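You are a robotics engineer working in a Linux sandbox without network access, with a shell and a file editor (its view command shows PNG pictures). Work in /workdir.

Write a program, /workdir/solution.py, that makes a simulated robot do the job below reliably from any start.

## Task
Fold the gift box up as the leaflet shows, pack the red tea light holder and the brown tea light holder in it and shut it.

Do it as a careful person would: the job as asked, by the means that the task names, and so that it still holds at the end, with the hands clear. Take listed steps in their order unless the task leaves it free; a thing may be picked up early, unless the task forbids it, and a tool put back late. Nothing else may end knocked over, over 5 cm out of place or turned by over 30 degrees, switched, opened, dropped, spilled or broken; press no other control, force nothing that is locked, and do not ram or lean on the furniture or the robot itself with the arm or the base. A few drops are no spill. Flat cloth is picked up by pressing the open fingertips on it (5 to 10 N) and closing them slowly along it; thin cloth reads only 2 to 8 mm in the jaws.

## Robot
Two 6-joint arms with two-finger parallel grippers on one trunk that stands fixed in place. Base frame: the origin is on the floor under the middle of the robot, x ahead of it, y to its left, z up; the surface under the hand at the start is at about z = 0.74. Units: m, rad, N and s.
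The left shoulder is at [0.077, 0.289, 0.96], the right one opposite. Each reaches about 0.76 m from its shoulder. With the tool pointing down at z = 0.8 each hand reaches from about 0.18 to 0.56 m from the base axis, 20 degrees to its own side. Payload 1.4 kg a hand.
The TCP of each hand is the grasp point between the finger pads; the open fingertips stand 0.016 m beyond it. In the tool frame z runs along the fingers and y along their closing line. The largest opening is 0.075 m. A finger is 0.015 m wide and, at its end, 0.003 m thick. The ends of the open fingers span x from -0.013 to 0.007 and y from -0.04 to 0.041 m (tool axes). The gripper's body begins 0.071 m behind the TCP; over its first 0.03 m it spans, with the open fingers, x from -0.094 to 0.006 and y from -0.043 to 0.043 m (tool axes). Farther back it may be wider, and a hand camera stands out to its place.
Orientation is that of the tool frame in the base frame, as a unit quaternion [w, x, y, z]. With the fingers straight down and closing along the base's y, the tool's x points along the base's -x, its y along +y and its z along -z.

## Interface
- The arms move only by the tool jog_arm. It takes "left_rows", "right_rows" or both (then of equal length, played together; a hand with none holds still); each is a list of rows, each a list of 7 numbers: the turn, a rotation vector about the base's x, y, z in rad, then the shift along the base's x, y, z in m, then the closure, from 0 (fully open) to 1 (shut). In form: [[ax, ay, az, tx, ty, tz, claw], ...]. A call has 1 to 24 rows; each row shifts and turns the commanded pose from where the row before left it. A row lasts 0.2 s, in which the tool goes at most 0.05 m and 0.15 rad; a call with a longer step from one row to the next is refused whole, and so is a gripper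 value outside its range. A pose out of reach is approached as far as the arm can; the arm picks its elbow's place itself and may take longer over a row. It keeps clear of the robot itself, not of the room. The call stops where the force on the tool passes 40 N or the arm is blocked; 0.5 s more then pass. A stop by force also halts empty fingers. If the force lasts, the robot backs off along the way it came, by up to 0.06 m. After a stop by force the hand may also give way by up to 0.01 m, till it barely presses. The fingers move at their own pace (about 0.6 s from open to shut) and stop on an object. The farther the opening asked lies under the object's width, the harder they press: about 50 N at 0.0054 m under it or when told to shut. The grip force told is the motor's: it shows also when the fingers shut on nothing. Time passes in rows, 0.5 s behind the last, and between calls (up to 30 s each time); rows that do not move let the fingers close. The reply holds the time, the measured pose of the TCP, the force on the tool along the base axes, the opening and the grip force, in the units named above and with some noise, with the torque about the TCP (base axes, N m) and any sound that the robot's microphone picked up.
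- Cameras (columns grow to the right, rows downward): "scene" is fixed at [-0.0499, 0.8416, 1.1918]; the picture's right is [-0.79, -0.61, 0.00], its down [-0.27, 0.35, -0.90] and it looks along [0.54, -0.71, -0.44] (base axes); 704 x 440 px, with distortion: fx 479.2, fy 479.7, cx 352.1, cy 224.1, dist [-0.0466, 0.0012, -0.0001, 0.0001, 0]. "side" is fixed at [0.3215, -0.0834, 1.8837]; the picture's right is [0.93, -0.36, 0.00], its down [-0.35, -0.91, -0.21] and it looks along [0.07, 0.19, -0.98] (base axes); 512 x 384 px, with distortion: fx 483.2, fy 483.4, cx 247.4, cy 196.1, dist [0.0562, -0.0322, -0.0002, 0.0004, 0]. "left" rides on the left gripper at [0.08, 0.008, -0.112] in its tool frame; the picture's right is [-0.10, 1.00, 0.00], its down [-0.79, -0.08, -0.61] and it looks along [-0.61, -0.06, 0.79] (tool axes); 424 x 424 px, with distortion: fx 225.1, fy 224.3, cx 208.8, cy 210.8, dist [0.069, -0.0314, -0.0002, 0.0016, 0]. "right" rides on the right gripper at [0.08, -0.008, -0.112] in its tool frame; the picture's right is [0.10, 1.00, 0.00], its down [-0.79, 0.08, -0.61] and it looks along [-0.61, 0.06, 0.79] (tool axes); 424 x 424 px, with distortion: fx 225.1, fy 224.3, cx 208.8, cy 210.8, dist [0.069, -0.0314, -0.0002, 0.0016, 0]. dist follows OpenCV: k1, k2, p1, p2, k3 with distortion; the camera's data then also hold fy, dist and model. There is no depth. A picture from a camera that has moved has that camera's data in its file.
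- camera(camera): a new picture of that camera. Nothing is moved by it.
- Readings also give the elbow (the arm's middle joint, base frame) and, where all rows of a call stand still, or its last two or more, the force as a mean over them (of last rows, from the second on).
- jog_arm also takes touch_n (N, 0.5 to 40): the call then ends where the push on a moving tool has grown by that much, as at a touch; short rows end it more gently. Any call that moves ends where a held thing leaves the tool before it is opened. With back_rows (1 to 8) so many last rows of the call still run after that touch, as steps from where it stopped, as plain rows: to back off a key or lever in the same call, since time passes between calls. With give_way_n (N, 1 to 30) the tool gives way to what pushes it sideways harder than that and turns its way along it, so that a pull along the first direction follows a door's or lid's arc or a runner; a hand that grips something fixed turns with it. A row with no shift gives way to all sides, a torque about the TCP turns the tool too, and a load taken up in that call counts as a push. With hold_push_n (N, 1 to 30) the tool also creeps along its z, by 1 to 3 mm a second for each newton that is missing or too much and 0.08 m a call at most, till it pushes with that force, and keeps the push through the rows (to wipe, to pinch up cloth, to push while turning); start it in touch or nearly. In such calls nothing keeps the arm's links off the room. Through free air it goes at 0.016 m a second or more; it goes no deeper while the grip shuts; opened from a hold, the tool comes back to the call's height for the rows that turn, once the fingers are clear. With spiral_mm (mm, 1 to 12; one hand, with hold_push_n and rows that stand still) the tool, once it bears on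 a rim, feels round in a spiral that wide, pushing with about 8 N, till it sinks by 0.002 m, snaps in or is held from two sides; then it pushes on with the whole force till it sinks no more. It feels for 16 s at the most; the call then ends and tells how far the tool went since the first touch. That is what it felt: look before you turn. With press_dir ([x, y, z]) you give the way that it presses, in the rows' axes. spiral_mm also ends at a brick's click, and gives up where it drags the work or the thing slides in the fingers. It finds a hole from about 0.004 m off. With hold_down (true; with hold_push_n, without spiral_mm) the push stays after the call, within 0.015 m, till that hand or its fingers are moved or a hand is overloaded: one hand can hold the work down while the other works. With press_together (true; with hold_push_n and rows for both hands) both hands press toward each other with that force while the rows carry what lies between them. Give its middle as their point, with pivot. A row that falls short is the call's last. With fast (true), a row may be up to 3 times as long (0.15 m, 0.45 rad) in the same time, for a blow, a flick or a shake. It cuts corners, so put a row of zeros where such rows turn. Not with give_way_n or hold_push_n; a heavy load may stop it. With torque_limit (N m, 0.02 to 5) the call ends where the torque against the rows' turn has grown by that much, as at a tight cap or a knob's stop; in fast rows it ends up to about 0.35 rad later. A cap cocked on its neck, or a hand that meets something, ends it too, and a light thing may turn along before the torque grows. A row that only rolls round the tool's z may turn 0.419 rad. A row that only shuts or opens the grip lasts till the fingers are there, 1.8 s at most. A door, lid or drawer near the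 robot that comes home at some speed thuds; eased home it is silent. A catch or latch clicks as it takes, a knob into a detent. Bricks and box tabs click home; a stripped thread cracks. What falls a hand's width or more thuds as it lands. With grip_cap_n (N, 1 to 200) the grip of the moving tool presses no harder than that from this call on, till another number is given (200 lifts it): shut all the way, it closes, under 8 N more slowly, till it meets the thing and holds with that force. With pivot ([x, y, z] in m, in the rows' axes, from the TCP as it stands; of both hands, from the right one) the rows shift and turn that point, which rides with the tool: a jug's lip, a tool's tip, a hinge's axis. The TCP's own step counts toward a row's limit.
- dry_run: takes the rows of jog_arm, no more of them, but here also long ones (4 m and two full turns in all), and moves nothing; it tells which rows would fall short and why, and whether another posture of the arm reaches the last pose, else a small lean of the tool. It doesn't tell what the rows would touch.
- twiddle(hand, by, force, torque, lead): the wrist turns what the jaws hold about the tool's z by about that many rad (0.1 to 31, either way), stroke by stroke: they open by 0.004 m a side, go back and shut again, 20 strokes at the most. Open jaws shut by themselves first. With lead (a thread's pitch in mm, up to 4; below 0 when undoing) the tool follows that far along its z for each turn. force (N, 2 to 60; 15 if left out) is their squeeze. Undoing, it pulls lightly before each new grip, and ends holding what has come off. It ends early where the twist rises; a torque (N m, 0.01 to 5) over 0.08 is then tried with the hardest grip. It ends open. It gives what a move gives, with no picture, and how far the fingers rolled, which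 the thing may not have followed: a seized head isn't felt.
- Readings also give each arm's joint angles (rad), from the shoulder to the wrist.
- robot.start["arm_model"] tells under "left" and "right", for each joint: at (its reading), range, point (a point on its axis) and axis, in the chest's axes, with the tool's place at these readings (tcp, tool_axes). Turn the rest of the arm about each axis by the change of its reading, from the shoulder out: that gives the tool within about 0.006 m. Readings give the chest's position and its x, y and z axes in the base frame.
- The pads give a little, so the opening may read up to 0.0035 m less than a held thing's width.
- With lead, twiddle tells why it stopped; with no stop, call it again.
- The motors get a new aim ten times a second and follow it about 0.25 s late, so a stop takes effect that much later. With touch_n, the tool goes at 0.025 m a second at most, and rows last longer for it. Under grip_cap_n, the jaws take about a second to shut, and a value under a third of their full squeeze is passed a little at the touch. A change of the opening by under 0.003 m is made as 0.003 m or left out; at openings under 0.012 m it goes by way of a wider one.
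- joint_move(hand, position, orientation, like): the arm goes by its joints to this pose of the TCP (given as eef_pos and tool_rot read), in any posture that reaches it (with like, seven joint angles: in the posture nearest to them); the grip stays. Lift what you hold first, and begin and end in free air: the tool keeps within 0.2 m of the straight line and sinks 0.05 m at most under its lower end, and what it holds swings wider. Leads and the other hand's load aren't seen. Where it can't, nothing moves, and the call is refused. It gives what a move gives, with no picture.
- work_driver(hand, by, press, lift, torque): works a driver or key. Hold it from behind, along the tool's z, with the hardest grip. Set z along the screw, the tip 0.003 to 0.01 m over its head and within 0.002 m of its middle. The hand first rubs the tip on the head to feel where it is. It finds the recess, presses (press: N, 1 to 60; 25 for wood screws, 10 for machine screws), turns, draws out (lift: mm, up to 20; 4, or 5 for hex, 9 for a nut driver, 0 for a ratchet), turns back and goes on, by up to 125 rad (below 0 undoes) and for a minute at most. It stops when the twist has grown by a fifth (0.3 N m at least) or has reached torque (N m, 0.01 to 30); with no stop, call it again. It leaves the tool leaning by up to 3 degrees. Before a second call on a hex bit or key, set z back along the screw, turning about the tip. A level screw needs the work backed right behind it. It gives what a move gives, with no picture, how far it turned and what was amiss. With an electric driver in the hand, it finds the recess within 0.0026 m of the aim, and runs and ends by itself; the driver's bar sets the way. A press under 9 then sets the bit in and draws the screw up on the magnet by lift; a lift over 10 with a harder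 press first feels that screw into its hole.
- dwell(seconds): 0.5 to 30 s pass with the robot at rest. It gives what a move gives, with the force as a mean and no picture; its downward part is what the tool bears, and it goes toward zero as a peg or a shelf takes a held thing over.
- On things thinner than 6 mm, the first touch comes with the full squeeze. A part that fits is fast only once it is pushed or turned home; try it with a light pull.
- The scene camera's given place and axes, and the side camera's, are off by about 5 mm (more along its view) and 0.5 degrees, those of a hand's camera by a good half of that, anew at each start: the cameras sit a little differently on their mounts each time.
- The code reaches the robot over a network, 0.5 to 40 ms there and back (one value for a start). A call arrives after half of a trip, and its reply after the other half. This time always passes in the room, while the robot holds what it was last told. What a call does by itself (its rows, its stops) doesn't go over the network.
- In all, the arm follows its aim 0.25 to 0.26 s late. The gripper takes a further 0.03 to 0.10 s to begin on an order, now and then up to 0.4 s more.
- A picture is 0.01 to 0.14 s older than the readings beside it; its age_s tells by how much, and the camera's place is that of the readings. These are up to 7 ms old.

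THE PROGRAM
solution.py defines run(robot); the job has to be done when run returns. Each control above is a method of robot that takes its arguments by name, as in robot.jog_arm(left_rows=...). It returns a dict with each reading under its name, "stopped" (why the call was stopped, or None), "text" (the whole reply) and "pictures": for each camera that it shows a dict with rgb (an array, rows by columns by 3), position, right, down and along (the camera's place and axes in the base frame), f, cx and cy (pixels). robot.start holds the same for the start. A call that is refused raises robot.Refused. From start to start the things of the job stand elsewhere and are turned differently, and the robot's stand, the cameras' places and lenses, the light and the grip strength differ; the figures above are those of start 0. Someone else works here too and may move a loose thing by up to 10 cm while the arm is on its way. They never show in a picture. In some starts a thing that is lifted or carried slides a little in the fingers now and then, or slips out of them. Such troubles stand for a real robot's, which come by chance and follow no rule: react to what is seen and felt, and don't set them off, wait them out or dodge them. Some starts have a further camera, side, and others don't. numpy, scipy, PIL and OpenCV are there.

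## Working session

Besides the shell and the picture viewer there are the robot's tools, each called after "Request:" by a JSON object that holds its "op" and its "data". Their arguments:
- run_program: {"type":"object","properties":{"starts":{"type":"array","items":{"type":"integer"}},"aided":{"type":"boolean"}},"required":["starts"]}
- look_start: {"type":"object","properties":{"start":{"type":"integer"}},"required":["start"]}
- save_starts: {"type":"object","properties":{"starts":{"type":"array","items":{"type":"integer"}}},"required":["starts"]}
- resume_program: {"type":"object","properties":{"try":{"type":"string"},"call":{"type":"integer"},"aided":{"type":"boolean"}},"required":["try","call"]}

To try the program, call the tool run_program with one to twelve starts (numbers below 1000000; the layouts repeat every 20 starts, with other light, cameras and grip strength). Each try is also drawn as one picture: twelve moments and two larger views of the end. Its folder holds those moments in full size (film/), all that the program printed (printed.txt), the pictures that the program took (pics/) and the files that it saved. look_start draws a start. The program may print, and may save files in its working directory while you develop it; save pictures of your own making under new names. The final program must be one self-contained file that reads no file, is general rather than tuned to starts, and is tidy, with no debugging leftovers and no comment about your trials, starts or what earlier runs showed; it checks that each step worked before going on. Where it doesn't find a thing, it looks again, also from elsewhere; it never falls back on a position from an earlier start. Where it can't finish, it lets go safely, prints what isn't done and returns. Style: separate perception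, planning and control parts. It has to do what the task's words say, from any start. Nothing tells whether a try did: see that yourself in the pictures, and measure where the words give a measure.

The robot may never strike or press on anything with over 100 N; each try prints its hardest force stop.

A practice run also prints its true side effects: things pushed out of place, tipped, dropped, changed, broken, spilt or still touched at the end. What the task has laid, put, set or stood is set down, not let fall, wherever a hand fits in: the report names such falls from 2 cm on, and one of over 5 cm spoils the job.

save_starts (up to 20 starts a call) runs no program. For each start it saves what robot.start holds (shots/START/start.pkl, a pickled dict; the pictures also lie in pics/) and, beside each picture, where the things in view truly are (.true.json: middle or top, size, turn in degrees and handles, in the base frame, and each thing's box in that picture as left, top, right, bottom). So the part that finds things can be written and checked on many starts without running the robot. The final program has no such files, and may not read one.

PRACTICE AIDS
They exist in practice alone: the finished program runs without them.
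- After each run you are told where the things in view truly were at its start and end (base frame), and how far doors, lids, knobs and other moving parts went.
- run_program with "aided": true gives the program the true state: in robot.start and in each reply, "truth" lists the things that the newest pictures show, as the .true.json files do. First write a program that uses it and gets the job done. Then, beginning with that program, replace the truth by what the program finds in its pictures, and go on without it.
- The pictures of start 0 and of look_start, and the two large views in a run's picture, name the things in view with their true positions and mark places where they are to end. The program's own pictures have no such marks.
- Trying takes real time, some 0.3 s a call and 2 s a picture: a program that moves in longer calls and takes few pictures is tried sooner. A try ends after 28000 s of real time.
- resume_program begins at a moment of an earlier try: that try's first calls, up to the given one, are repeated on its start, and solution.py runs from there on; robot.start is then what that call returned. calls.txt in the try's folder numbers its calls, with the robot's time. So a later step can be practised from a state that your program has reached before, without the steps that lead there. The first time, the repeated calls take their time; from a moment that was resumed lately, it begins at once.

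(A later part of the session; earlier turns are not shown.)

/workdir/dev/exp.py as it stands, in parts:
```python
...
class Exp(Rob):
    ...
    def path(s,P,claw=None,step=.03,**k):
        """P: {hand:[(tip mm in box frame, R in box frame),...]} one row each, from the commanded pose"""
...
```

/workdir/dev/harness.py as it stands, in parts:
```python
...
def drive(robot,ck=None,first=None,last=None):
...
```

View /workdir/runs/136_start200/film.png

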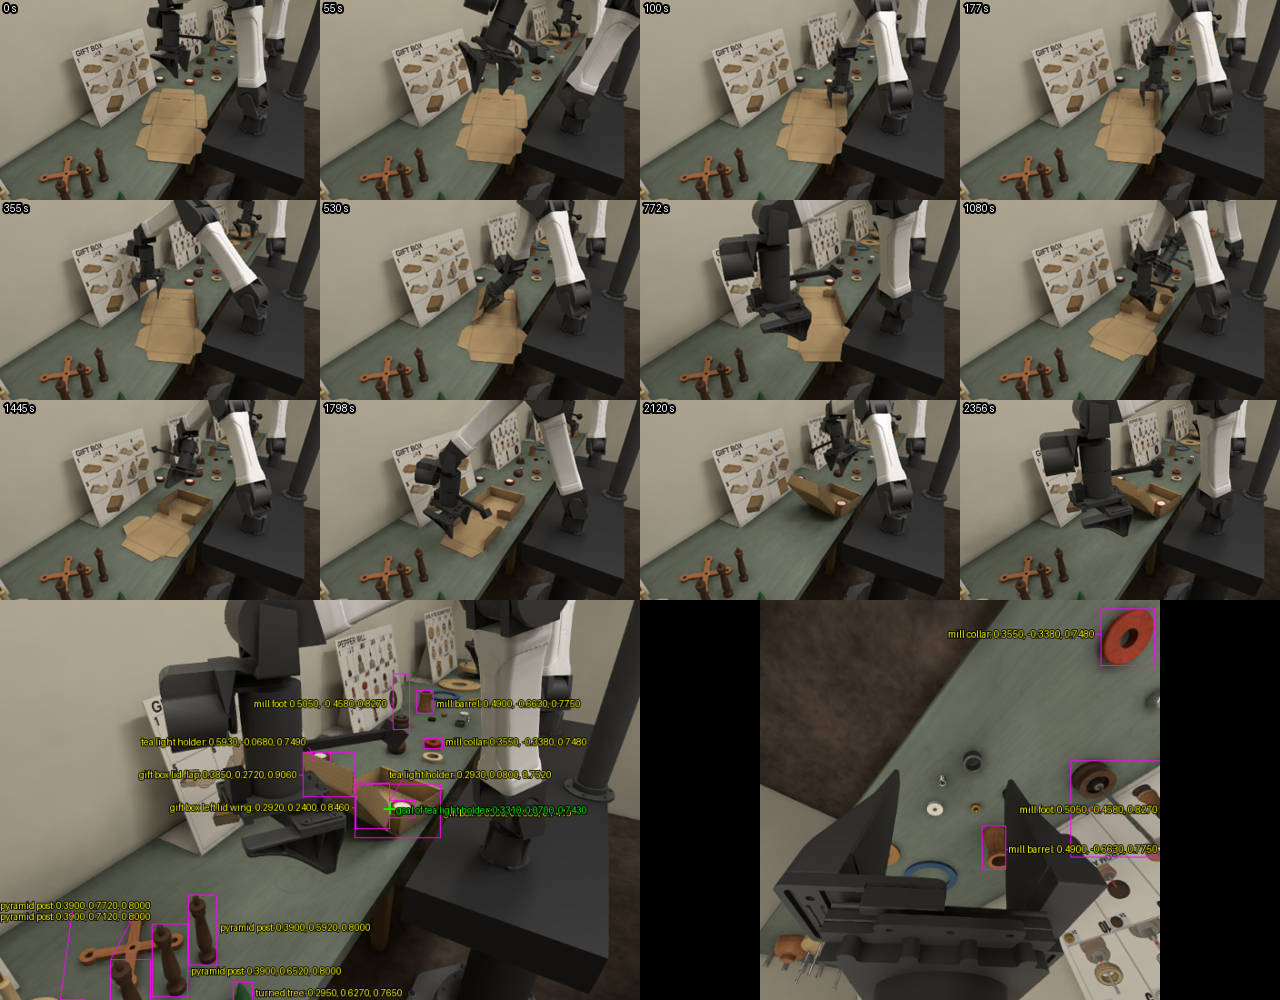

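```bash
cd /workdir && grep -n "def \|^class " src/70_job.py && sed -n '/def loose_holders/,/def press_lid\|def shut/p' src/70_job.py | head -10
```

```text
7:def rest_angle(reached, held):
27:class Job:
30:    def __init__(self, robot):
40:    def survey(self):
59:    def glance(self, side):
63:    def look(self, side):
71:    def find_box(self):
84:    def inspect(self, *names):
96:    def review(self, *names):
104:    def measure(self, name):
111:    def persist(self, done, attempt, tries):
129:    def height(self, side, finger=0):
133:    def check_grip(self, side):
139:    def site(self, name):
142:    def slide(self, motion, plan):
165:    def clear_way(self, ways, to_beat):
184:    def arrange(self, ways, ample=0.5):
203:    def pin(self, side, option):
213:    def take_up(self, plan):
219:    def unpin(self, side):
224:    def bend(self, name):
227:    def stroke(self, side, name, stroke, goal, hold):
265:    def fold_up(self, name, low, goal, hold=25, step=7):
269:        def attempt():
286:        def done():
293:    def press_top(self):
305:    def open_gap(self):
313:    def twist(self, side, twist, hold):
344:    def fold_ear(self, name):
351:        def attempt():
364:        def done():
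369:    def crease_top(self, side, fold):
412:    def shorten_bite(self, side, clamped):
426:    def roll_over(self, side, fold):
467:    def make_front(self):
484:    def front_stands(self):
487:    def front_locked(self):
490:    def elevation(self):
493:    def back_raised(self):
496:    def lift_lid(self, side, swing):
514:    def push_lid_up(self, side, swing):
528:    def raise_back(self):
545:    def in_box(self, holder):
549:    def spot_holder(self, colour, view, reach):
557:    def find_holder(self, colour):
566:    def others(self, colour):
569:    def loose_holders(self):
572:    def carry_holder(self, colour, plan):
607:    def packing_plan(self, colour):
618:    def pack(self, colour):
619:        def attempt():
632:        def done():
641:    def gape(self):
644:    def flap_caught(self):
648:    def lower_lid(self, plan, level):
679:    def trim_gape(self, plan):
694:    def tuck_flap(self, plan, angle):
713:    def press_lid(self, plan):
732:    def shut(self):
744:    def lid_shut(self):
758:    def steps(self):
776:    def withdraw(self):
784:def run(robot):
    def loose_holders(self):
        return [holder for holder in self.holders.values() if not self.in_box(holder)]

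    def carry_holder(self, colour, plan):
        """Pick a holder up and set it down as planned."""
        body, side, pick, put = self.body, plan.side, plan.work.choice, plan.help.choice
        note("carry", side, plan.merit, pick, put)
        body.park(other(side))
        box = self.tracker.box
        if self.in_box(Holder(colour, put.foot, 0)):
```

```bash
cd /workdir && sed -n 40,128p src/70_job.py && sed -n 543,640p src/70_job.py && ls runs/136_start200/pics | tail -50 | grep png | tr '\n' ' '
```

```text
    def survey(self):
        """Find the blank, the holders and all else on the table, and learn the arms' reading errors."""
        body, tracker, views = self.body, self.tracker, []
        for side, way in (("right", -1), ("left", 1)):
            for x, y in ((250, 60), (480, 60), (480, 340), (250, 420), (380, 540)):
                with suppress(Halted):
                    views.append(body.view_of((x, way * y, TABLE), [side]))
        for view in views:
            body.place_view(view)
        if not tracker.discover(views):
            raise Unfinished("the blank was not found")
        for view in views:
            body.place_view(view)
        seen = [holder for view in views for holder in find_holders(view, np.array([400, -50, TABLE]), 400)]
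        for holder in sorted(seen, key=lambda holder: holder.clarity):
            self.holders[holder.colour] = holder
        self.room.survey(views, tracker.panel_poses(), list(self.holders.values()))
        note("survey", *map(len, body.mount_shifts.values()), self.room.front, *[holder.foot for holder in self.holders.values()])

    def glance(self, side):
        """Bring the estimate up to date from a hand's camera; tells whether the box was recognised."""
        return self.tracker.observe(self.body.view(side))

    def look(self, side):
        """As glance, but halts unless the box is seen about where it was."""
        before, view = self.tracker.box, self.body.view(side)
        if not self.tracker.observe(view) and overlap(view, self.tracker.panel_poses()) < 0.92:
            raise Halted("the box was not recognised")
        if np.linalg.norm(self.tracker.box[:3, 3] - before[:3, 3]) > 20:
            raise Halted("the box has moved")

    def find_box(self):
        """Search for the box from above, from one place after another, and see which guess at its state holds."""
        tracker = self.tracker
        tracker.loosen(40, 12, [name for name in BLANK.names[1:] if tracker.angle(name) > 5], 3)
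        for shift in ((0, 0, 0), (60, -60, 0), (-60, 60, 0), (60, 90, 0), (-60, -90, 0)):
            with suppress(Halted):
                view = self.body.view_of(tracker.box[:3, 3] + shift, distances=(380, 430, 330))
                if tracker.observe_either(view, self.guesses, search=130):
                    self.guesses, self.eyes = [{}], []
                    return
            tracker.loosen(0, 0, BLANK.names[1:], 4)
        raise Unfinished("the box was lost from sight")

    def inspect(self, *names):
        """Look at some panels from a place that suits them."""
        body = self.body
        plan = inspection_plan(self.planner, names, body.lenses, {side: body.pose(side) for side in SIDES}, self.eyes)
        if plan.side is None:
            raise Halted("no place to look from")
        body.park(other(plan.side))
        body.travel(plan.side, plan.work.aims[0])
        self.eyes.append(place(plan.work.aims[0].pose, CAMERA))
        if not self.glance(plan.side):
            self.find_box()

    def review(self, *names):
        """Look at panels that have just been moved, from other places too if their angles stay in doubt."""
        self.eyes = []
        for _ in range(3):
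            self.inspect(*names)
            if self.tracker.doubt(names[0]) < 3:
                break

    def measure(self, name):
        """Look at a panel from further places until the views together leave no doubt about its angle."""
        for _ in range(3):
            if name in self.tracker.unsure:
                self.inspect(name)
        return self.tracker.angle(name)

    def persist(self, done, attempt, tries):
        """Repeat an attempt until it is done, starting afresh after any hitch."""
        self.planner.missed = {side: [] for side in SIDES}
        for left in range(tries, -1, -1):
            try:
                if done():
                    return
                if left:
                    attempt()
            except Halted as hitch:
                note("HITCH", hitch)
                for side in SIDES:
                    self.body.let_go(side)
                self.room.furnish(self.loose_holders())
                self.tracker.doubt_more()
                self.find_box()
        raise Unfinished(f"{tries} attempts have failed")

    # ---- packing ---------------------------------------------------------------------

    def in_box(self, holder):
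        x, y, _ = place(inverse(self.tracker.box), holder.foot)
        return abs(x) < 60 and abs(y) < 55

    def spot_holder(self, colour, view, reach):
        """Bring a holder's place up to date from a view; tells whether it is seen there."""
        near = self.holders[colour].foot if colour in self.holders else np.array([400, -100, TABLE])
        seen = [holder for holder in find_holders(view, near, reach) if holder.colour == colour]
        if seen:
            self.holders[colour] = min(seen, key=lambda holder: np.linalg.norm(holder.foot - near))
        return bool(seen)

    def find_holder(self, colour):
        """Look for a holder where it last was, then all over the table."""
        last = [self.holders[colour].foot] if colour in self.holders else []
        for target in last + [self.tracker.box[:3, 3]] + list(product((270, 500), (-150, -350, 100, 350), [TABLE])):
            with suppress(Halted):
                if self.spot_holder(colour, self.body.view_of(target, distances=(330, 380, 430)), 400):
                    return
        raise Unfinished(f"the {colour} tea light holder was not found")

    def others(self, colour):
        return [holder for holder in self.holders.values() if holder.colour != colour]

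    def loose_holders(self):
        return [holder for holder in self.holders.values() if not self.in_box(holder)]

    def carry_holder(self, colour, plan):
        """Pick a holder up and set it down as planned."""
        body, side, pick, put = self.body, plan.side, plan.work.choice, plan.help.choice
        note("carry", side, plan.merit, pick, put)
        body.park(other(side))
        box = self.tracker.box
        if self.in_box(Holder(colour, put.foot, 0)):
            body.travel(side, put.above(OPEN))
            self.look(side)
            put.foot = place(self.tracker.box @ inverse(box), put.foot)
        body.travel(side, pick.above(OPEN))
        for height, leeway in ((pick.HOVER, 30), (35, 10)):
            body.settle(side, pick.above(OPEN, height))
            if not self.spot_holder(colour, body.view(side), 110) and height == pick.HOVER:
                return
            note("holder", self.holders[colour].foot - pick.foot)
            if np.linalg.norm(self.holders[colour].foot - pick.foot) > leeway:
                return body.glide(side, [pick.above(OPEN)])
            pick.foot = self.holders[colour].foot
        body.settle(side, pick.above(OPEN, 25))
        body.move(side, [pick.aim(OPEN, 3)], 6)
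        note("down")
        body.clamp(side, pick.aim(40, 1), 30)
        note("gripped")
        if not 2 * HOLDER_RADIUS - 6 < body.opening(side) < 2 * HOLDER_RADIUS + 3:
            return body.let_go(side)
        body.glide(side, [pick.above(40)], 15)
        body.travel(side, put.above(40), make_way=False)
        body.settle(side, put.above(40, 60))
        body.settle(side, put.above(40, 12), 12)
        body.move(side, [put.aim(40, 4)], 5)
        note("set")
        self.holders[colour].foot = put.foot
        body.glide(side, [put.aim(put.LOOSE, 2)] * 3 + [put.above(put.LOOSE)], 12)

    def packing_plan(self, colour):
        """How to take a holder into the box, or else to a place from which that is easier."""
        planner, foot = self.planner, self.holders[colour].foot
        inside = box_spots(self.tracker, self.others(colour))
        plan = carry_plan(planner, foot, inside)
        if plan.merit >= 0.3:
            return plan
        onward = [(spot, 1 - carry_plan(planner, spot, inside[::3]).merit) for spot, _ in table_spots(planner)[:40:4]]
        relay = carry_plan(planner, foot, [spot for spot in onward if spot[1] < 1])
        return relay if relay.merit > plan.merit + 0.1 else plan

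    def pack(self, colour):
        def attempt():
            for slack, enough in ((0, -0.3), (5, -0.3), (10, -np.inf)):
                self.room.furnish(self.others(colour), slack)
                plan = self.packing_plan(colour)
                if plan.merit > enough:
                    return self.carry_holder(colour, plan)
            self.room.furnish(self.loose_holders())
            sets = grasp_options(self.planner, box_spots(self.tracker, self.others(colour)), 0, Grasp.LOOSE)
            move = relocation(self.planner, sets, None, -1, [self.holders[colour].foot])
            if not move:
                raise Unfinished(f"the {colour} tea light holder is out of reach")
            self.slide(*move)

        def done():
            self.find_holder(colour)
            self.room.furnish(self.loose_holders())
            return self.in_box(self.holders[colour])

        self.persist(done, attempt, 7)

    # ---- shutting --------------------------------------------------------------------

809_right.png 812_right.png 824_left.png 826_right.png 829_left.png 840_left.png 842_left.png 844_left.png 853_left.png 857_right.png 861_left.png 872_left.png 874_left.png 876_left.png 887_left.png 891_right.png 896_left.png 906_left.png 910_right.png 914_left.png 922_left.png 924_left.png 926_left.png 937_left.png 941_right.png 
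```

```bash
cd /workdir && sed -n '/^class Grasp/,/^def relocation/p' src/50_planning.py; cat dev/harness.py
```

```text
class Grasp:
    """The jaws lie across a holder whose underside is at `foot`, the fingertips level with that."""

    foot: np.ndarray
    yaw: float
    pitch: float
    slanted: bool

    PADS = np.array([-2.0, 0.0, 8.0])
    PITCHES = (0, -14, 14, -27, 27, -38, 38, -46)
    HOVER = 80.0
    LOOSE = 67.0

    def aim(self, opening, press=0.0):
        rotation = spin(Z, self.yaw) @ attitude(1, 0, self.pitch)
        origin = self.foot + 10 * Z - rotate(rotation, self.PADS)
        return Aim(frame(rotation, origin), opening, -press * Z, self.PADS)

    def above(self, opening, height=HOVER):
        """An aim on the way to the holder, which comes straight down or else slants along the fingers."""
        aim = self.aim(opening)
        return aim.backed(height / np.cos(np.radians(self.pitch))) if self.slanted else aim.raised(height)


def grasp_options(planner, spots, pitch, opening, slants=(False,)):
    """Ways for the hand to stand at one of some spots, each given with its cost, holding a holder there."""
    options = []
    for (foot, cost), yaw, slanted in product(spots, range(0, 360, 15), slants):
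        grasp = Grasp(foot, yaw, pitch, slanted)
        options.append(Option(grasp, [grasp.above(opening), grasp.aim(opening, 3)], cost + abs(pitch) / 150))
    return planner.rate_card_room(options, spare=0.2)


def carry_plan(planner, foot, spots):
    """The best way for one hand to take a holder to one of some spots; the setting down is the plan's help."""
    best = Plan()
    for pitch in Grasp.PITCHES:
        if best.merit >= 1 - abs(pitch) / 150:
            break
        picks, sets = grasp_options(planner, [(foot, 0)], pitch, OPEN, (False, True)), None
        for side in SIDES:
            pick = planner.choose(picks, sides=[side])
            if pick.merit > best.merit:
                sets = grasp_options(planner, spots, pitch, Grasp.LOOSE) if sets is None else sets
                put = planner.choose(sets, sides=[side])
                if min(pick.merit, put.merit) > best.merit:
                    best = Plan(min(pick.merit, put.merit), side, pick.work, put.work)
    return best


def box_spots(tracker, packed):
    """Places for a holder on the box's floor, clear of the walls and of those already packed."""
    spots = [(place(tracker.box, (way * x, y, HALF_CARD)), abs(x - 38) / 100 + abs(y - 5) / 200)
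             for way, x, y in product((-1, 1), (38, 44, 30), (5, 22, -10))]
    return [spot for spot in spots if all(np.linalg.norm(spot[0] - holder.foot) > 68 for holder in packed)]


def distances_from_box(tracker, points, motion=np.eye(4)):
    """How far points of the table lie from the ground that the box covers, now and after a motion."""
    edges = place(tracker.panel_poses()[BLANK.edge_panel], BLANK.edge_point)
    hull = cv2.convexHull(np.float32(np.r_[edges, carry(motion, edges)][:, :2]))
    return -np.array([cv2.pointPolygonTest(hull, tuple(point[:2]), True) for point in points])


def table_spots(planner, motion=np.eye(4)):
    """Free places for a holder on the table, each with its distance from the box, the nearest first."""
    feet = np.array(list(product(np.arange(planner.room.front + 45, 540, 25), range(-420, 200, 25), [TABLE])))
    apart = distances_from_box(planner.tracker, feet, motion)
    free = (apart > 50) & (planner.room.clearance(feet) > 48)
    return sorted(zip(feet[free], apart[free]), key=lambda spot: spot[1])


def viewing_options(target, distances=(450, 410, 370), leans=(0, 12, 24)):
    """Ways for a hand to stand above a point so that its camera has it in the clear."""
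    options, sight = [], rotate(spin(-Y, 14), Z)
    for (rotation, _), distance in product(leaning(leans, 12, 6), distances):
        eye = target - rotate(rotation, sight) * distance
        aim = Aim(frame(rotation, eye - rotate(rotation, CAMERA)), OPEN)
        cost = abs(distances[0] - distance) / 300 + (1 + rotation[0, 0]) / 3 + 1 + rotate(rotation, sight)[2]
        options.append(Option(None, [aim], cost))
    return options


def inspection_plan(planner, names, lenses, hands, tried):
    """The view that tells most about the named panels, near to where the hands are and unlike those tried."""
    tracker, poses, best = planner.tracker, planner.tracker.panel_poses(), Plan()
    chosen = np.isin(BLANK.edge_panel, [BLANK.index[name] for name in names])
    target = (2 * place(poses[BLANK.edge_panel], BLANK.edge_point)[chosen].mean(0) + poses[0, :3, 3]) / 3
    options = [option for option in viewing_options(target, (270, 330), (0, 18, 32))
               if option.aims[0].pose[2, 3] > TABLE + 105]
    options = planner.rate_card_room(options, spare=2)
    places = np.array([option.aims[0].pose for option in options])
    eyes = place(places, CAMERA)
    alike = sum(np.maximum(1 - np.linalg.norm(eyes - eye, axis=1) / 160, 0) for eye in tried)
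    for side in SIDES:
        effort = np.linalg.norm(carry(places - hands[side], [(0, 0, 0), (200, 0, 0)]), axis=-1).sum(1) / 1500
        merits = planner.merits(side, options) + [option.cost * 0.8 for option in options] - effort - 3 * alike
        for k in np.argsort(-merits)[:60:3]:
            if merits[k] - 0.4 > best.merit:
                view = lenses[side]
                view.reading = tracker.joints_for(side, places[k])[1]
                merit = merits[k] - 0.7 * tracker.doubt_after(view, names)
                best = max(best, Plan(merit, side, options[k]), key=lambda plan: plan.merit)
    return best
"""dev wrapper: logs calls, truth, overlays; checkpoints for resume"""
import pickle,time,traceback,os,sys
from viz import *
import lib
np.set_printoptions(precision=1,suppress=True,linewidth=200)
class Rec:
    def __init__(s,robot,n=0):
        s.robot=robot;s.start=robot.start;s.Refused=robot.Refused;s.n=n;s.truth={};s.box=None;s.extra=[];s.things={};s.seen(robot.start)
    def seen(s,r):
        s.fresh=tangles(r.get('truth'));s.truth.update(s.fresh)
        for t in r.get('truth') or []:
            if t['name']=='gift box': s.box=(round(t['centre'][0]*1000),round(t['centre'][1]*1000),round(t['centre'][2]*1000)-741,t['yaw'],t['tilt'])
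        for t in r.get('truth') or []:
            if 'leaflet' in t['name'] or t['name'].startswith('mill') or t['name'] in ('maple band','top cross'):
                c=np.r_[np.array(t['centre'][:2])*1000,t['yaw']];o=s.things.setdefault(t['name'],(c,s.n))
                if abs(c-o[0]).max()>1.5:
                    p(s.n,'MOVED',t['name'],c-o[0],'since',o[1]);s.things[t['name']]=(c,s.n)
                else: s.things[t['name']]=(o[0],s.n)
        std={'stopped','text','clock','truth','pictures','chest position','chest axes','taken','arm_model'}
        s.extra+=[(s.n,k,v) for k,v in r.items() if k not in std and not k.startswith(('left_','right_')) and 'joints allow' not in k and 'head pan' not in k]
    def __getattr__(s,name):
        f=getattr(s.robot,name)
        def g(**k):
            s.n+=1;r=f(**k);s.seen(r);return r
        return g
class H:
    job=None;rec=None;out=None;last='left';looks=[];verbose=False;cheat=False
def p(*a): print(*a,file=H.out,flush=True)
def fmt(a): return f'{a:.1f}' if isinstance(a,(float,np.floating)) else str(a.round(1)) if isinstance(a,np.ndarray) else str(a)
def status():
    b=H.job.body;s=H.last;T=b.tracker;pt=getattr(H,'pt',fingertip(0,0.))
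    M=inverse(T.box)@b.pose(s);F=T.box[:3,:3].T@b.force(s,pt);ex=H.rec.extra;H.rec.extra=[]
    return f"{s[0]} {fmt(place(M,pt))} F{F.round().astype(int)} f{np.linalg.norm(b.reply[s+'_wrist_force']):.0f} w{b.opening(s):.0f} g{b.reply[s+'_grasp_force']:.0f} | "+' '.join(f'{SH[k]}{v:.0f}'+'?'*(k not in H.rec.fresh) for k,v in H.rec.truth.items() if abs(v)>1.5 and (H.watch is None or SH[k] in H.watch))+(f' {ex}'[:150] if ex and 'stops so far' not in str(ex) and 'stopped' not in str(ex) else '')
H.watch=None
def note(*w): p(H.rec.n,*map(fmt,w),'|',status())
lib.note=note
_move=Body.move_together
def move(self,paths,*a,**k):
    H.last=list(paths)[-1];H.pt=paths[H.last][-1].point;H.pts={**getattr(H,'pts',{}),**{s:v[-1].point for s,v in paths.items()}}
    self.__dict__.setdefault('clicks',0)
    try:
        for s,aims in paths.items():
            arm=self.arms[s];q=np.r_[[self.reading(s)+self.tracker.state[Tracker.OFFSETS[s]]],self.planner.joints(s,aims)[0]]
            q=np.concatenate([np.linspace(a_,b_,4) for a_,b_ in zip(q,q[1:])])
            sp=arm.spheres(q,np.full(len(q),aims[-1].opening));c=self.planner.room.clearance(sp)-SPHERE_RADII;c[sp[...,2]<TABLE+60]=99
            if c.min()<6:
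                i,j=np.unravel_index(c.argmin(),c.shape);p(H.rec.n,'NEAR',s,round(c.min()),f'{i}/{len(q)} sphere',j,sp[i,j].round(),[f.name for f in traceback.extract_stack()[-6:-1] if f.name not in('move','glide')][-2:])
    except Exception as e: p('monitor',e)
    try:_move(self,paths,*a,**k)
    except Halted as e: note('HALT',e);raise
    if H.verbose: note('.')
Body.move_together=move
_obs=Tracker.observe
def observe(self,view,search=0.):
    side,reading=view.side,view.reading
    before=(self.state.copy(),self.covariance.copy(),dict(self.correction));h0=inverse(self.box)@self.hand_pose(side,reading);vague=list(self.unsure)
    if H.cheat:
        for n,v in H.rec.fresh.items(): self.expect_angle(n,v,.5)
        if H.rec.box and np.hypot(*(self.state[:2]-H.rec.box[:2]))>28: search=max(search,50)
    ok=_obs(self,view,search);h1=inverse(self.box)@self.hand_pose(side,reading);H.last=side
    cv2.imwrite(f'look{H.rec.n:03d}.jpg',overlay(view,self.panel_poses()))
    tr=H.rec.truth
    H.looks.append((H.rec.n,side,view.data,np.packbits(view.usable),reading,view.mount,before,dict(tr),H.rec.box,search,np.median(H.job.body.table_colours[side],0),set(H.rec.fresh)))
    e=np.r_[self.state[:2],np.degrees(self.state[2])]-np.array(H.rec.box or (0,)*5)[[0,1,3]]
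    p(H.rec.n,'  look',side[0],f'q{self.quality:.2f}/{overlap(view,self.panel_poses()):.2f} j{(h1[:3,3]-h0[:3,3]).round().astype(int)}',' '.join(f'{SH[n]}={self.angle(n):.0f}{"~"*(n in self.unsure)}({tr.get(n,np.nan):.0f}{"?"*(n not in H.rec.fresh)})' for n in BLANK.names[1:] if n in vague or n in self.unsure or (n in H.rec.fresh and abs(self.angle(n)-tr[n])>4)),'err',e.round().astype(int))
    return ok
Tracker.observe=observe
def mark(tag):
    b=H.job.body;r=b.robot;b.robot=None;rep=b.reply;b.reply={k:v for k,v in rep.items() if k!='pictures'}
    b.tracker.recent=[];pickle.dump((H.job,H.rec.n,H.rec.truth),open(f'ck{H.rec.n}.pkl','wb'));b.robot=r;b.reply=rep
    p(H.rec.n,'=== MARK',tag,'t',round(rep['clock']),' '.join(f'{SH[k]}{v:.0f}' for k,v in H.rec.truth.items() if abs(v)>1.5),H.rec.box)
def begin(robot,ck=None):
    H.out=open('out.txt','w');H.rec=Rec(robot)
    if ck:
        H.job,H.rec.n,tr=pickle.load(open('/workdir/runs/'+ck,'rb'));H.job.body.robot=H.rec;H.job.body.__dict__.setdefault('holding',{});H.job.body.tracker.__dict__.setdefault('unsure',{});H.job.body.tracker.recent=[];H.job.__dict__.setdefault('guesses',[{}]);H.job.__dict__.setdefault('rolled',False);H.job.body.tracker.__dict__.setdefault('ceilings',{});H.job.__dict__.setdefault('lowered',False);H.job.planner.__dict__.setdefault('missed',{'left':[],'right':[]});H.rec.truth={**tr,**H.rec.truth}
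    else: H.job=Job(H.rec)
    return H.job
def guarded(f):
    def run(robot):
        t=time.time()
        try: f(robot)
        except BaseException: p(traceback.format_exc()[-1500:])
        import resource;p('wall',round(time.time()-t),'MB',resource.getrusage(resource.RUSAGE_SELF).ru_maxrss//1000,'clock',H.job.body.reply['clock'],'n',H.rec.n)
        pickle.dump(H.looks,open('looks.pkl','wb'))
    return run
def snap(cam='scene'): 
    r=H.rec.camera(camera=cam);cv2.imwrite(f'snap{H.rec.n:03d}.jpg',r['pictures'][cam]['rgb'][...,::-1])
def both(*w):
    b=H.job.body;T=b.tracker;x,y,_,yaw,tilt=H.rec.box;B=frame(spin(Z,yaw),(x,y,741.5));o=[]
    for s in SIDES:
        pt=H.pts.get(s,fingertip(0,0.));o.append(f"{s[0]}{place(inverse(B)@b.pose(s),pt).round().astype(int)} F{(B[:3,:3].T@b.force(s,pt)).round().astype(int)} f{np.linalg.norm(b.reply[s+'_wrist_force']):.0f} w{b.opening(s):.0f}")
    p(H.rec.n,*map(fmt,w),*o,' '.join(f'{SH[k]}{v:.0f}'+'?'*(k not in H.rec.fresh) for k,v in H.rec.truth.items() if SH[k] in 'B D LW RW P'.split()),H.rec.box)
lib.both=both
TAGS='survey S1 S2 T E1 E2 E3 E4 R W1 W2 P B H1 H2 D'.split()+['x']*9
def drive(robot,ck=None,first=None,last=None):
    j=ck if isinstance(ck,Job) else begin(robot,ck);on=first is None
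    try:
        for tag,(_,step) in zip(TAGS,j.steps()):
            on=on or tag==first
            if not on: continue
            step();mark(tag)
            if tag==last: break
    except (Unfinished,Halted) as e: p('UNFINISHED',e);mark('fail')
    snap()
    return j
```

```bash
cd /workdir && P=runs/136_start200/pics; python3 tools/mont.py view/m200.png 4 0.75 $P/824_left.png $P/826_right.png $P/829_left.png $P/840_left.png $P/842_left.png $P/844_left.png $P/853_left.png $P/857_right.png $P/861_left.png $P/872_left.png $P/874_left.png $P/876_left.png; cat $P/840_left.json | head -c 900; sed -n '/^def find_holders/,/^class /p' src/40_scene.py | head -70
```

```text
{"position": [0.2411, 0.0153, 1.0029], "right": [0.1034, 0.9939, -0.0381], "down": [0.7752, -0.0565, 0.6293], "along": [0.6233, -0.0946, -0.7762], "f": 225.1, "cx": 208.8, "cy": 210.8, "fy": 224.3, "dist": [0.069, -0.0314, -0.0002, 0.0016, 0], "model": "radial", "age_s": 0.046}def find_holders(view, centre, reach):
    """The holders within reach of a point, at its level: white wax in a ring of red or brown wood."""
    cell, height = 1.5, centre[2] + HOLDER_HEIGHT - 1
    count = 2 * int((reach + 45) / cell)
    wax, wood, ground, shown, red = (view.from_above(image, centre, height, cell, count) for image in
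                                     (view.wax, view.wood, view.table | view.card, view.usable, view.redness))
    radius = np.hypot(*np.mgrid[-30:31, -30:31]) * cell

    def share(image, inner, outer):
        band = (radius >= inner) & (radius < outer)
        return cv2.filter2D(image, -1, np.float32(band / band.sum()))

    clarity = share(wax, 0, 15) * share(wood, 22, 26) * (share(shown, 19, 24) > 0.93) * (share(ground, 35, 45) > 0.3)
    holders, (rows, columns) = [], np.ogrid[:count, :count]
    while clarity.max() > 0.5:
        row, column = np.unravel_index(clarity.argmax(), clarity.shape)
        distance = np.hypot(rows - row, columns - column) * cell
        moments = cv2.moments(wax * (distance < 25))
        middle = np.array([moments["m10"], moments["m01"]]) / moments["m00"]
        colour = "red" if np.percentile(red[(distance > 22) & (distance < 26)], 70) > 0.55 else "brown"
        holders.append(Holder(colour, centre + np.r_[(middle - count // 2) * cell, 0], clarity.max()))
        clarity[distance < 45] = 0
    return holders


class Room:
```

View /workdir/view/m200.png

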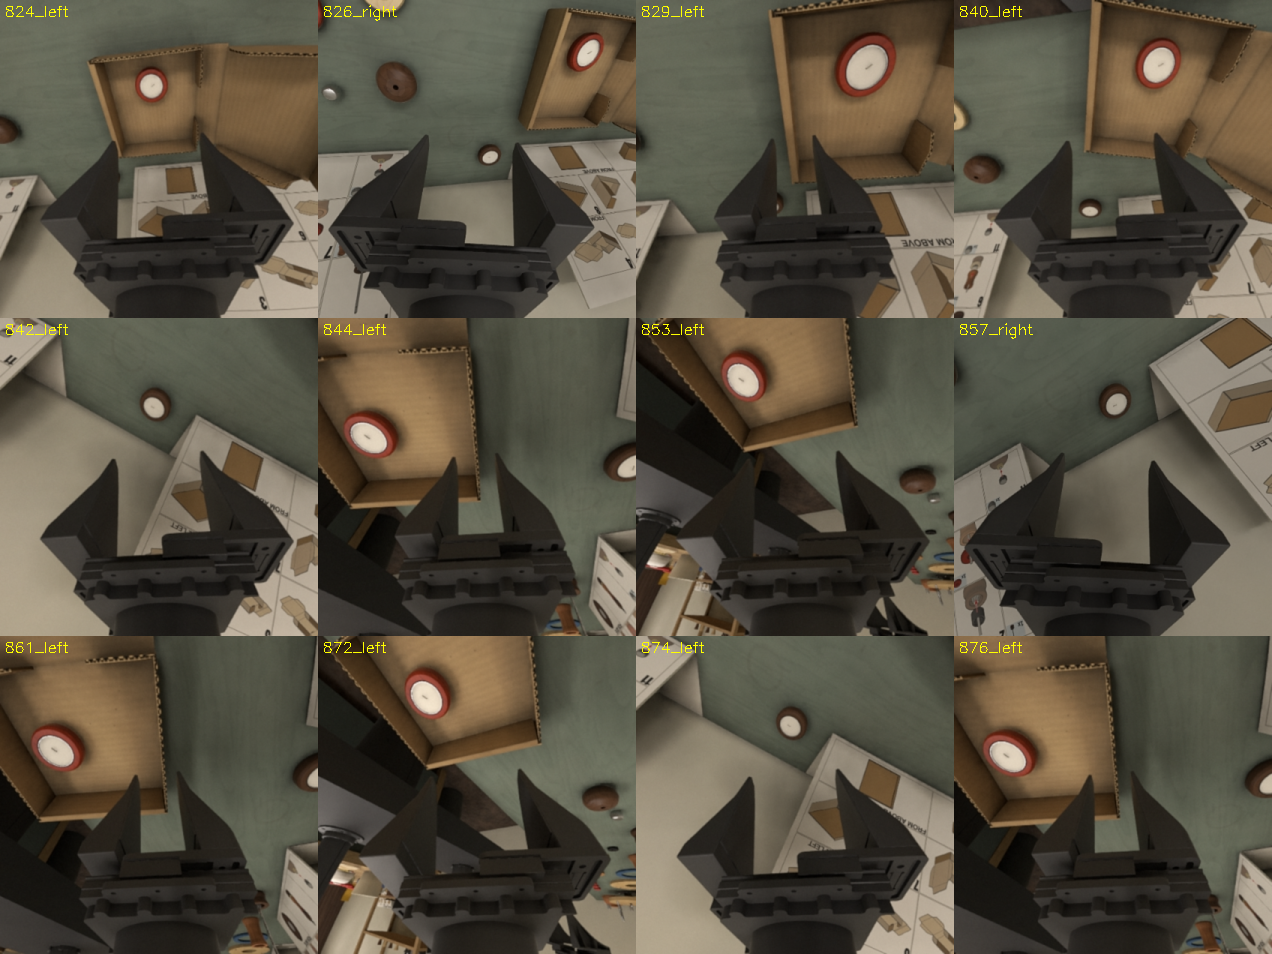

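```bash
cd /workdir && cat > solution.py <<'E'
import sys;sys.path.insert(0,'/workdir/dev')
from harness import *
@guarded
def run(robot):
    drive(robot,None,None,'survey')
E
sed -n '/^class Room/,$p' src/40_scene.py; sed -n '/^class Planner/,/^class Stroke/p' src/50_planning.py
```

```text
class Room:
    """What stands on the table round the box, as a height for every spot.

    Until it has been surveyed, the whole table counts as crowded and the leaflets as near.
    """

    CELL = 5.0
    CORNER = np.array([60.0, -800.0, TABLE])
    SHAPE = (140, 340, 70)
    CROWDED = 150.0
    LEAFLET_SLOPE = 2.6
    LEAFLET_HEIGHT = 300.0

    def __init__(self):
        self.x, self.y, self.z = (low + self.CELL * np.arange(n) for low, n in zip(self.CORNER, self.SHAPE))
        self.front = 230.0
        self.heights = np.maximum(self.CROWDED, self._bank(np.full(len(self.y), 455.0), 575.0))
        self.furnish([])

    def _bank(self, foot, wall):
        """The heights of leaflets that lean back from a foot line, and of the wall behind them."""
        heights = np.clip((self.x[:, None] - foot) * self.LEAFLET_SLOPE, 0, self.LEAFLET_HEIGHT)
        return np.where(self.x[:, None] > wall, np.inf, heights)

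    def _round(self, point, radius):
        return np.hypot(self.x[:, None] - point[0], self.y - point[1]) < radius

    def survey(self, views, poses, holders):
        """Carve away all space through which some view shows bare table or the blank.

        Views that disagree a little would carve a small thing away, so on the table itself they vote.
        """
        levels = np.arange(0, self.CROWDED + 1, 10)
        points = np.stack(np.meshgrid(self.x, self.y, TABLE + levels, indexing="ij"), -1)
        free, table, votes = np.zeros(points.shape[:3], bool), np.zeros(points.shape[:2], bool), 0
        free[..., -1] = True
        for view in views:
            blank = cv2.dilate(draw_box(poses, view.pixels, view.usable.shape), np.ones((9, 9), np.uint8)) > 0
            bare = cv2.medianBlur(np.uint8(view.table | (view.card & blank)), 3)
            bare = cv2.morphologyEx(bare, cv2.MORPH_CLOSE, np.ones((4, 4), np.uint8))
            pixels = view.pixels(points)
            free |= view.sample(cv2.erode(bare, np.ones((5, 5), np.uint8)), pixels, 0) > 0
            table |= view.sample(cv2.medianBlur(np.uint8(view.table), 5), pixels[:, :, 0], 0) > 0
            steep = unit(view.pose[:3, 3] - points[:, :, 0])[..., 2].clip(0) ** 4
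            votes += steep * view.sample(view.usable * (1 - 1.3 * bare), pixels[:, :, 0], 0)
        heights, known = levels[free.argmax(-1)], np.zeros(table.shape, bool)
        self.front = np.percentile(self.x[table.argmax(0)][table.sum(0) > 20], 25)
        for holder in holders:
            known |= self._round(holder.foot, HOLDER_RADIUS + np.where(heights > 30, 17, 32))
        blank = draw_box(poses, lambda p: (p - self.CORNER)[:, 1::-1] / self.CELL, heights.shape)
        known |= binary_dilation(blank, np.ones((5, 5)))
        heights[known] = 0
        first, foot = self.x[(heights == 0).argmax(0)], self.x[::-1][(heights[::-1] == 0).argmax(0)]
        known |= (self.x[:, None] < self.front + 100) | (self.x[:, None] > foot - 25)
        heights = np.maximum(heights, 20 * binary_opening((votes > 0) & ~known, np.ones((2, 2))))
        wall = max(np.percentile(foot, 90), np.percentile(foot[abs(self.y) < 450], 30) + 105)
        foot = minimum_filter1d(foot, 7)
        heights = np.where(self.x[:, None] > np.minimum(foot, wall), self._bank(foot, wall), heights)
        heights[self.x[:, None] < np.clip(first, self.front + 20, self.front + 60)] = 0
        self.heights = heights
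        self.furnish(holders)

    def furnish(self, holders, slack=0):
        """Work out the distance from every point to the things, these holders included, and add some slack."""
        heights = self.heights.copy()
        for holder in holders:
            heights[self._round(holder.foot, HOLDER_RADIUS)] = HOLDER_HEIGHT + 2
        distance = distance_transform_edt(self.z - TABLE >= heights[..., None], self.CELL)
        self.distance = np.uint8((distance + slack).clip(0, 255))

    def clearance(self, points):
        cells = ((points - self.CORNER) / self.CELL + 0.5).astype(int).clip(0, np.array(self.SHAPE) - 1)
        return self.distance[cells[..., 0], cells[..., 1], cells[..., 2]].astype(float)
class Planner:
    """Rates aims by how much room the arm has there: 1 is ample, 0 just touches a limit."""

    def __init__(self, tracker):
        self.tracker, self.room = tracker, Room()
        self.missed = {side: [] for side in SIDES}

    def joints(self, side, aims, motions=np.eye(4)):
        """True and commanded joint angles for the aims, carried along by each of the motions."""
        motions = motions[..., None, :, :]
        poses = motions @ np.array([aim.pose for aim in aims])
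        forces = rotate(motions[..., :3, :3], [aim.force for aim in aims])
        true, reading = self.tracker.joints_for(side, poses)
        return true, reading + self.tracker.arms[side].lead(true, place(poses, [aim.point for aim in aims]), forces)

    def room_at(self, side, true, commanded, openings):
        arm = self.tracker.arms[side]
        room = (np.minimum(arm.margin(commanded), arm.margin(true)) - 0.03) / 0.12
        fit = room > 0
        openings = np.broadcast_to(openings, room.shape)[fit]
        guard = (body_clearance(arm.spheres(commanded[fit], openings)) - 4) / 20
        berth = (self.room.clearance(arm.spheres(true[fit], openings)) - SPHERE_RADII).min(-1)
        room[fit] = np.min([room[fit], guard, berth / 15, 0.8 + berth / 200], 0)
        return np.minimum(room, 1.0)

    def card(self, touched=(), poses=None):
        """A search tree of points on the raised panels, but for the named ones."""
        poses = self.tracker.panel_poses() if poses is None else poses
        panels = np.r_[BLANK.face_panel, BLANK.edge_panel]
        points = place(poses[panels], np.r_[BLANK.face_point, BLANK.edge_point])
        kept = ~np.isin(panels, [BLANK.index[name] for name in touched]) & (points[:, 2] > TABLE + 8)
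        return cKDTree(np.r_[points[kept], np.zeros((1, 3))])

    @staticmethod
    def card_room(card, poses, openings):
        """Room between the hand and the table or the card."""
        centres = carry(poses, hand_spheres(openings))
        radii = SPHERE_RADII[:centres.shape[-2]]
        room = np.minimum((centres[..., 2] - radii - TABLE)[..., radii > 10].min(-1),
                          (card.query(centres, distance_upper_bound=60)[0] - radii).min(-1))
        return (room + 2) / 8

    def rate_card_room(self, options, touched=(), poses=None, spare=0.0):
        """Limit the options' room to what the card leaves, and drop those that are left with none."""
        card = self.card(touched, poses)
        for option in options:
            places = np.array([aim.pose for aim in option.aims])
            room = self.card_room(card, places, [aim.opening for aim in option.aims])
            option.room = min(option.room, room.min() - spare)
        return [option for option in options if option.room > 0.15]

    def merits(self, side, options, motions=np.eye(4)):
        """For each motion of the box and each option, the least room along its aims less its cost."""
        if motions.ndim == 3 and len(motions) > 16:
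            return np.concatenate([self.merits(side, options, motions[k:k + 16]) for k in range(0, len(motions), 16)])
        aims = [aim for option in options for aim in option.aims]
        room = self.room_at(side, *self.joints(side, aims, motions), [aim.opening for aim in aims])
        tips = np.array([carry(aim.pose, fingertip([-1, 1], aim.opening)) for aim in aims])
        inside = place(motions[..., None, None, :, :], tips)[..., 0].min(-1) - self.room.front
        room = np.where([aim.force[2] < -5 for aim in aims], np.minimum(room, inside / 20 - 0.2), room)
        starts = np.cumsum([0] + [len(option.aims) for option in options[:-1]])
        room = np.minimum(np.minimum.reduceat(room, starts, -1), [option.room for option in options])
        misgivings = np.maximum.reduceat(self._misgivings(side, aims, motions), starts, -1)
        return np.where(room > 0.15, room - misgivings - [option.cost for option in options], -np.inf)

    def _misgivings(self, side, aims, motions):
        """A cost for aims that are like those which this hand has failed to reach through free air."""
        poses = motions[..., None, :, :] @ np.array([aim.pose for aim in aims])
        unlike = [np.linalg.norm((poses - pose) / (1, 1, 1, 100), axis=(-2, -1)) for pose in self.missed[side]]
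        return 0.3 * np.maximum(1 - np.reshape(unlike, (-1, *poses.shape[:-2])), 0).sum(0)

    def _swept(self, side, options, motion):
        """For each option, the arm's spheres at its aims, both as they truly are and as they are commanded."""
        aims = [aim for option in options for aim in option.aims]
        spheres = self.tracker.arms[side].spheres(np.array(self.joints(side, aims, motion)), [a.opening for a in aims])
        return spheres.reshape(2, len(options), -1, *spheres.shape[-2:]).swapaxes(0, 1)

    def choose(self, works, helps=None, motion=np.eye(4), sides=SIDES, to_beat=-np.inf):
        """The best plan for the box as it stands, or as it would stand after a motion."""
        best = Plan(to_beat)
        for side in sides if works and helps != [] else ():
            merits = self.merits(side, works, motion)
            if helps is None:
                best = max(best, Plan(merits.max(), side, works[merits.argmax()]), key=lambda plan: plan.merit)
                continue
            help_merits = self.merits(other(side), helps, motion)
            ranked = [k for k in np.argsort(-help_merits)[:120] if help_merits[k] > best.merit]
            if not ranked or merits.max() <= best.merit:
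                continue
            helpers = self._swept(other(side), [helps[k] for k in ranked], motion)
            for i in np.argsort(-merits)[:25]:
                if merits[i] <= best.merit:
                    break
                worker = self._swept(side, [works[i]], motion)[0, :, :len(works[i].aims) - works[i].alone]
                apart = arm_clearance(worker[:, :, None], helpers[:, :, None]).min((1, 2, 3))
                together = np.minimum(merits[i], help_merits[ranked]) - np.maximum(1 - apart / 50, 0)
                together[apart < 15] = -np.inf
                if together.max() > best.merit:
                    best = Plan(together.max(), side, works[i], helps[ranked[together.argmax()]])
        return best

    def footing(self, motions=np.eye(4)):
        """How far the box's floor and its weight lie inside the table's edge, now or after each motion."""
        balance = place(self.tracker.panel_poses()[BLANK.face_panel], BLANK.face_point).mean(0)
        return carry(motions, [self.tracker.box[:3, 3], balance])[..., 0].min(-1) - self.room.front

    def peril(self):
        """A cost for leaving the box where it is, should it have crept towards the table's edge."""
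        return max(62 - self.footing(), 0) / 20

    def still_fits(self, plan, name):
        """Whether a stroke that was planned earlier still has room."""
        site = BLANK.crease_frame(self.tracker.panel_poses(), name)
        option = Option(plan.work.choice, plan.work.choice.key_aims(site)[:len(plan.work.aims)])
        return self.merits(plan.side, [option])[0] > 0 and self.peril() < 0.5

    def route(self, side, reading, aim, opening, others):
        """Aims that lead through free air from the present joint readings to the aim, and their room.

        The straight way in joint space is compared with many that pass through two via points.
        """
        arm, card = self.tracker.arms[side], self.card()
        ends = np.array([self.tracker.hand_pose(side, reading), aim.pose])
        goal = self.tracker.joints_for(side, aim.pose)[1]
        chance = np.random.default_rng(0)
        shifts = chance.normal(size=(160, 2, 3)) * (80, 80, 110) * chance.random((160, 1, 1))
        shifts[..., 2] = abs(shifts[..., 2])
        shifts[:8] = np.arange(8)[:, None, None] * 25 * Z
        vias = self.tracker.joints_for(side, frame(origin=shifts) @ ends)[1]
        vias = vias[~np.isnan(vias).any((1, 2))]
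        if not len(vias):
            return [], -np.inf
        paths = np.concatenate([np.linspace(reading, vias[:, 0], 5), np.linspace(vias[:, 0], vias[:, 1], 21)[1:],
                                np.linspace(vias[:, 1], goal, 5)[1:]]).swapaxes(0, 1)
        poses = self.tracker.hand_pose(side, paths)
        spheres = arm.spheres(paths, opening)
        apart = cKDTree(others).query(spheres, k=6)
        room = np.min([self.room_at(side, paths + self.tracker.state[Tracker.OFFSETS[side]], paths, opening),
                       self.card_room(card, frame(origin=-10 * Z) @ poses, opening),
                       (poses[..., 2, 3] - ends[:, 2, 3].min() + 18) / 12], 0)
        room += np.maximum(0.5 - room[:, :1], 0) * np.clip(1.6 - np.arange(29) / 5, 0, 1)
        room += np.maximum(1 - room[:, -1:], 0) * (np.arange(29) > 24)
        apart = ((apart[0] - np.tile(SPHERE_RADII, 2)[apart[1]]).min(-1) - SPHERE_RADII + 10).min(-1) / 25
        room = np.minimum(np.minimum(room, apart), 1)[:, 1:].min(1)
        best = np.argmax(room - np.linalg.norm(np.diff(poses[..., :3, 3], axis=1), axis=-1).sum(1) / 1000)
        kept = paths[best, [*range(4, 25, 2), 28]]
        kept = kept[np.r_[abs(np.diff(kept, axis=0)).max(1) > 1e-3, True]]
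        return [Aim(pose, aim.opening) for pose in self.tracker.hand_pose(side, kept)], room[best]


@dataclass
class Stroke:
```

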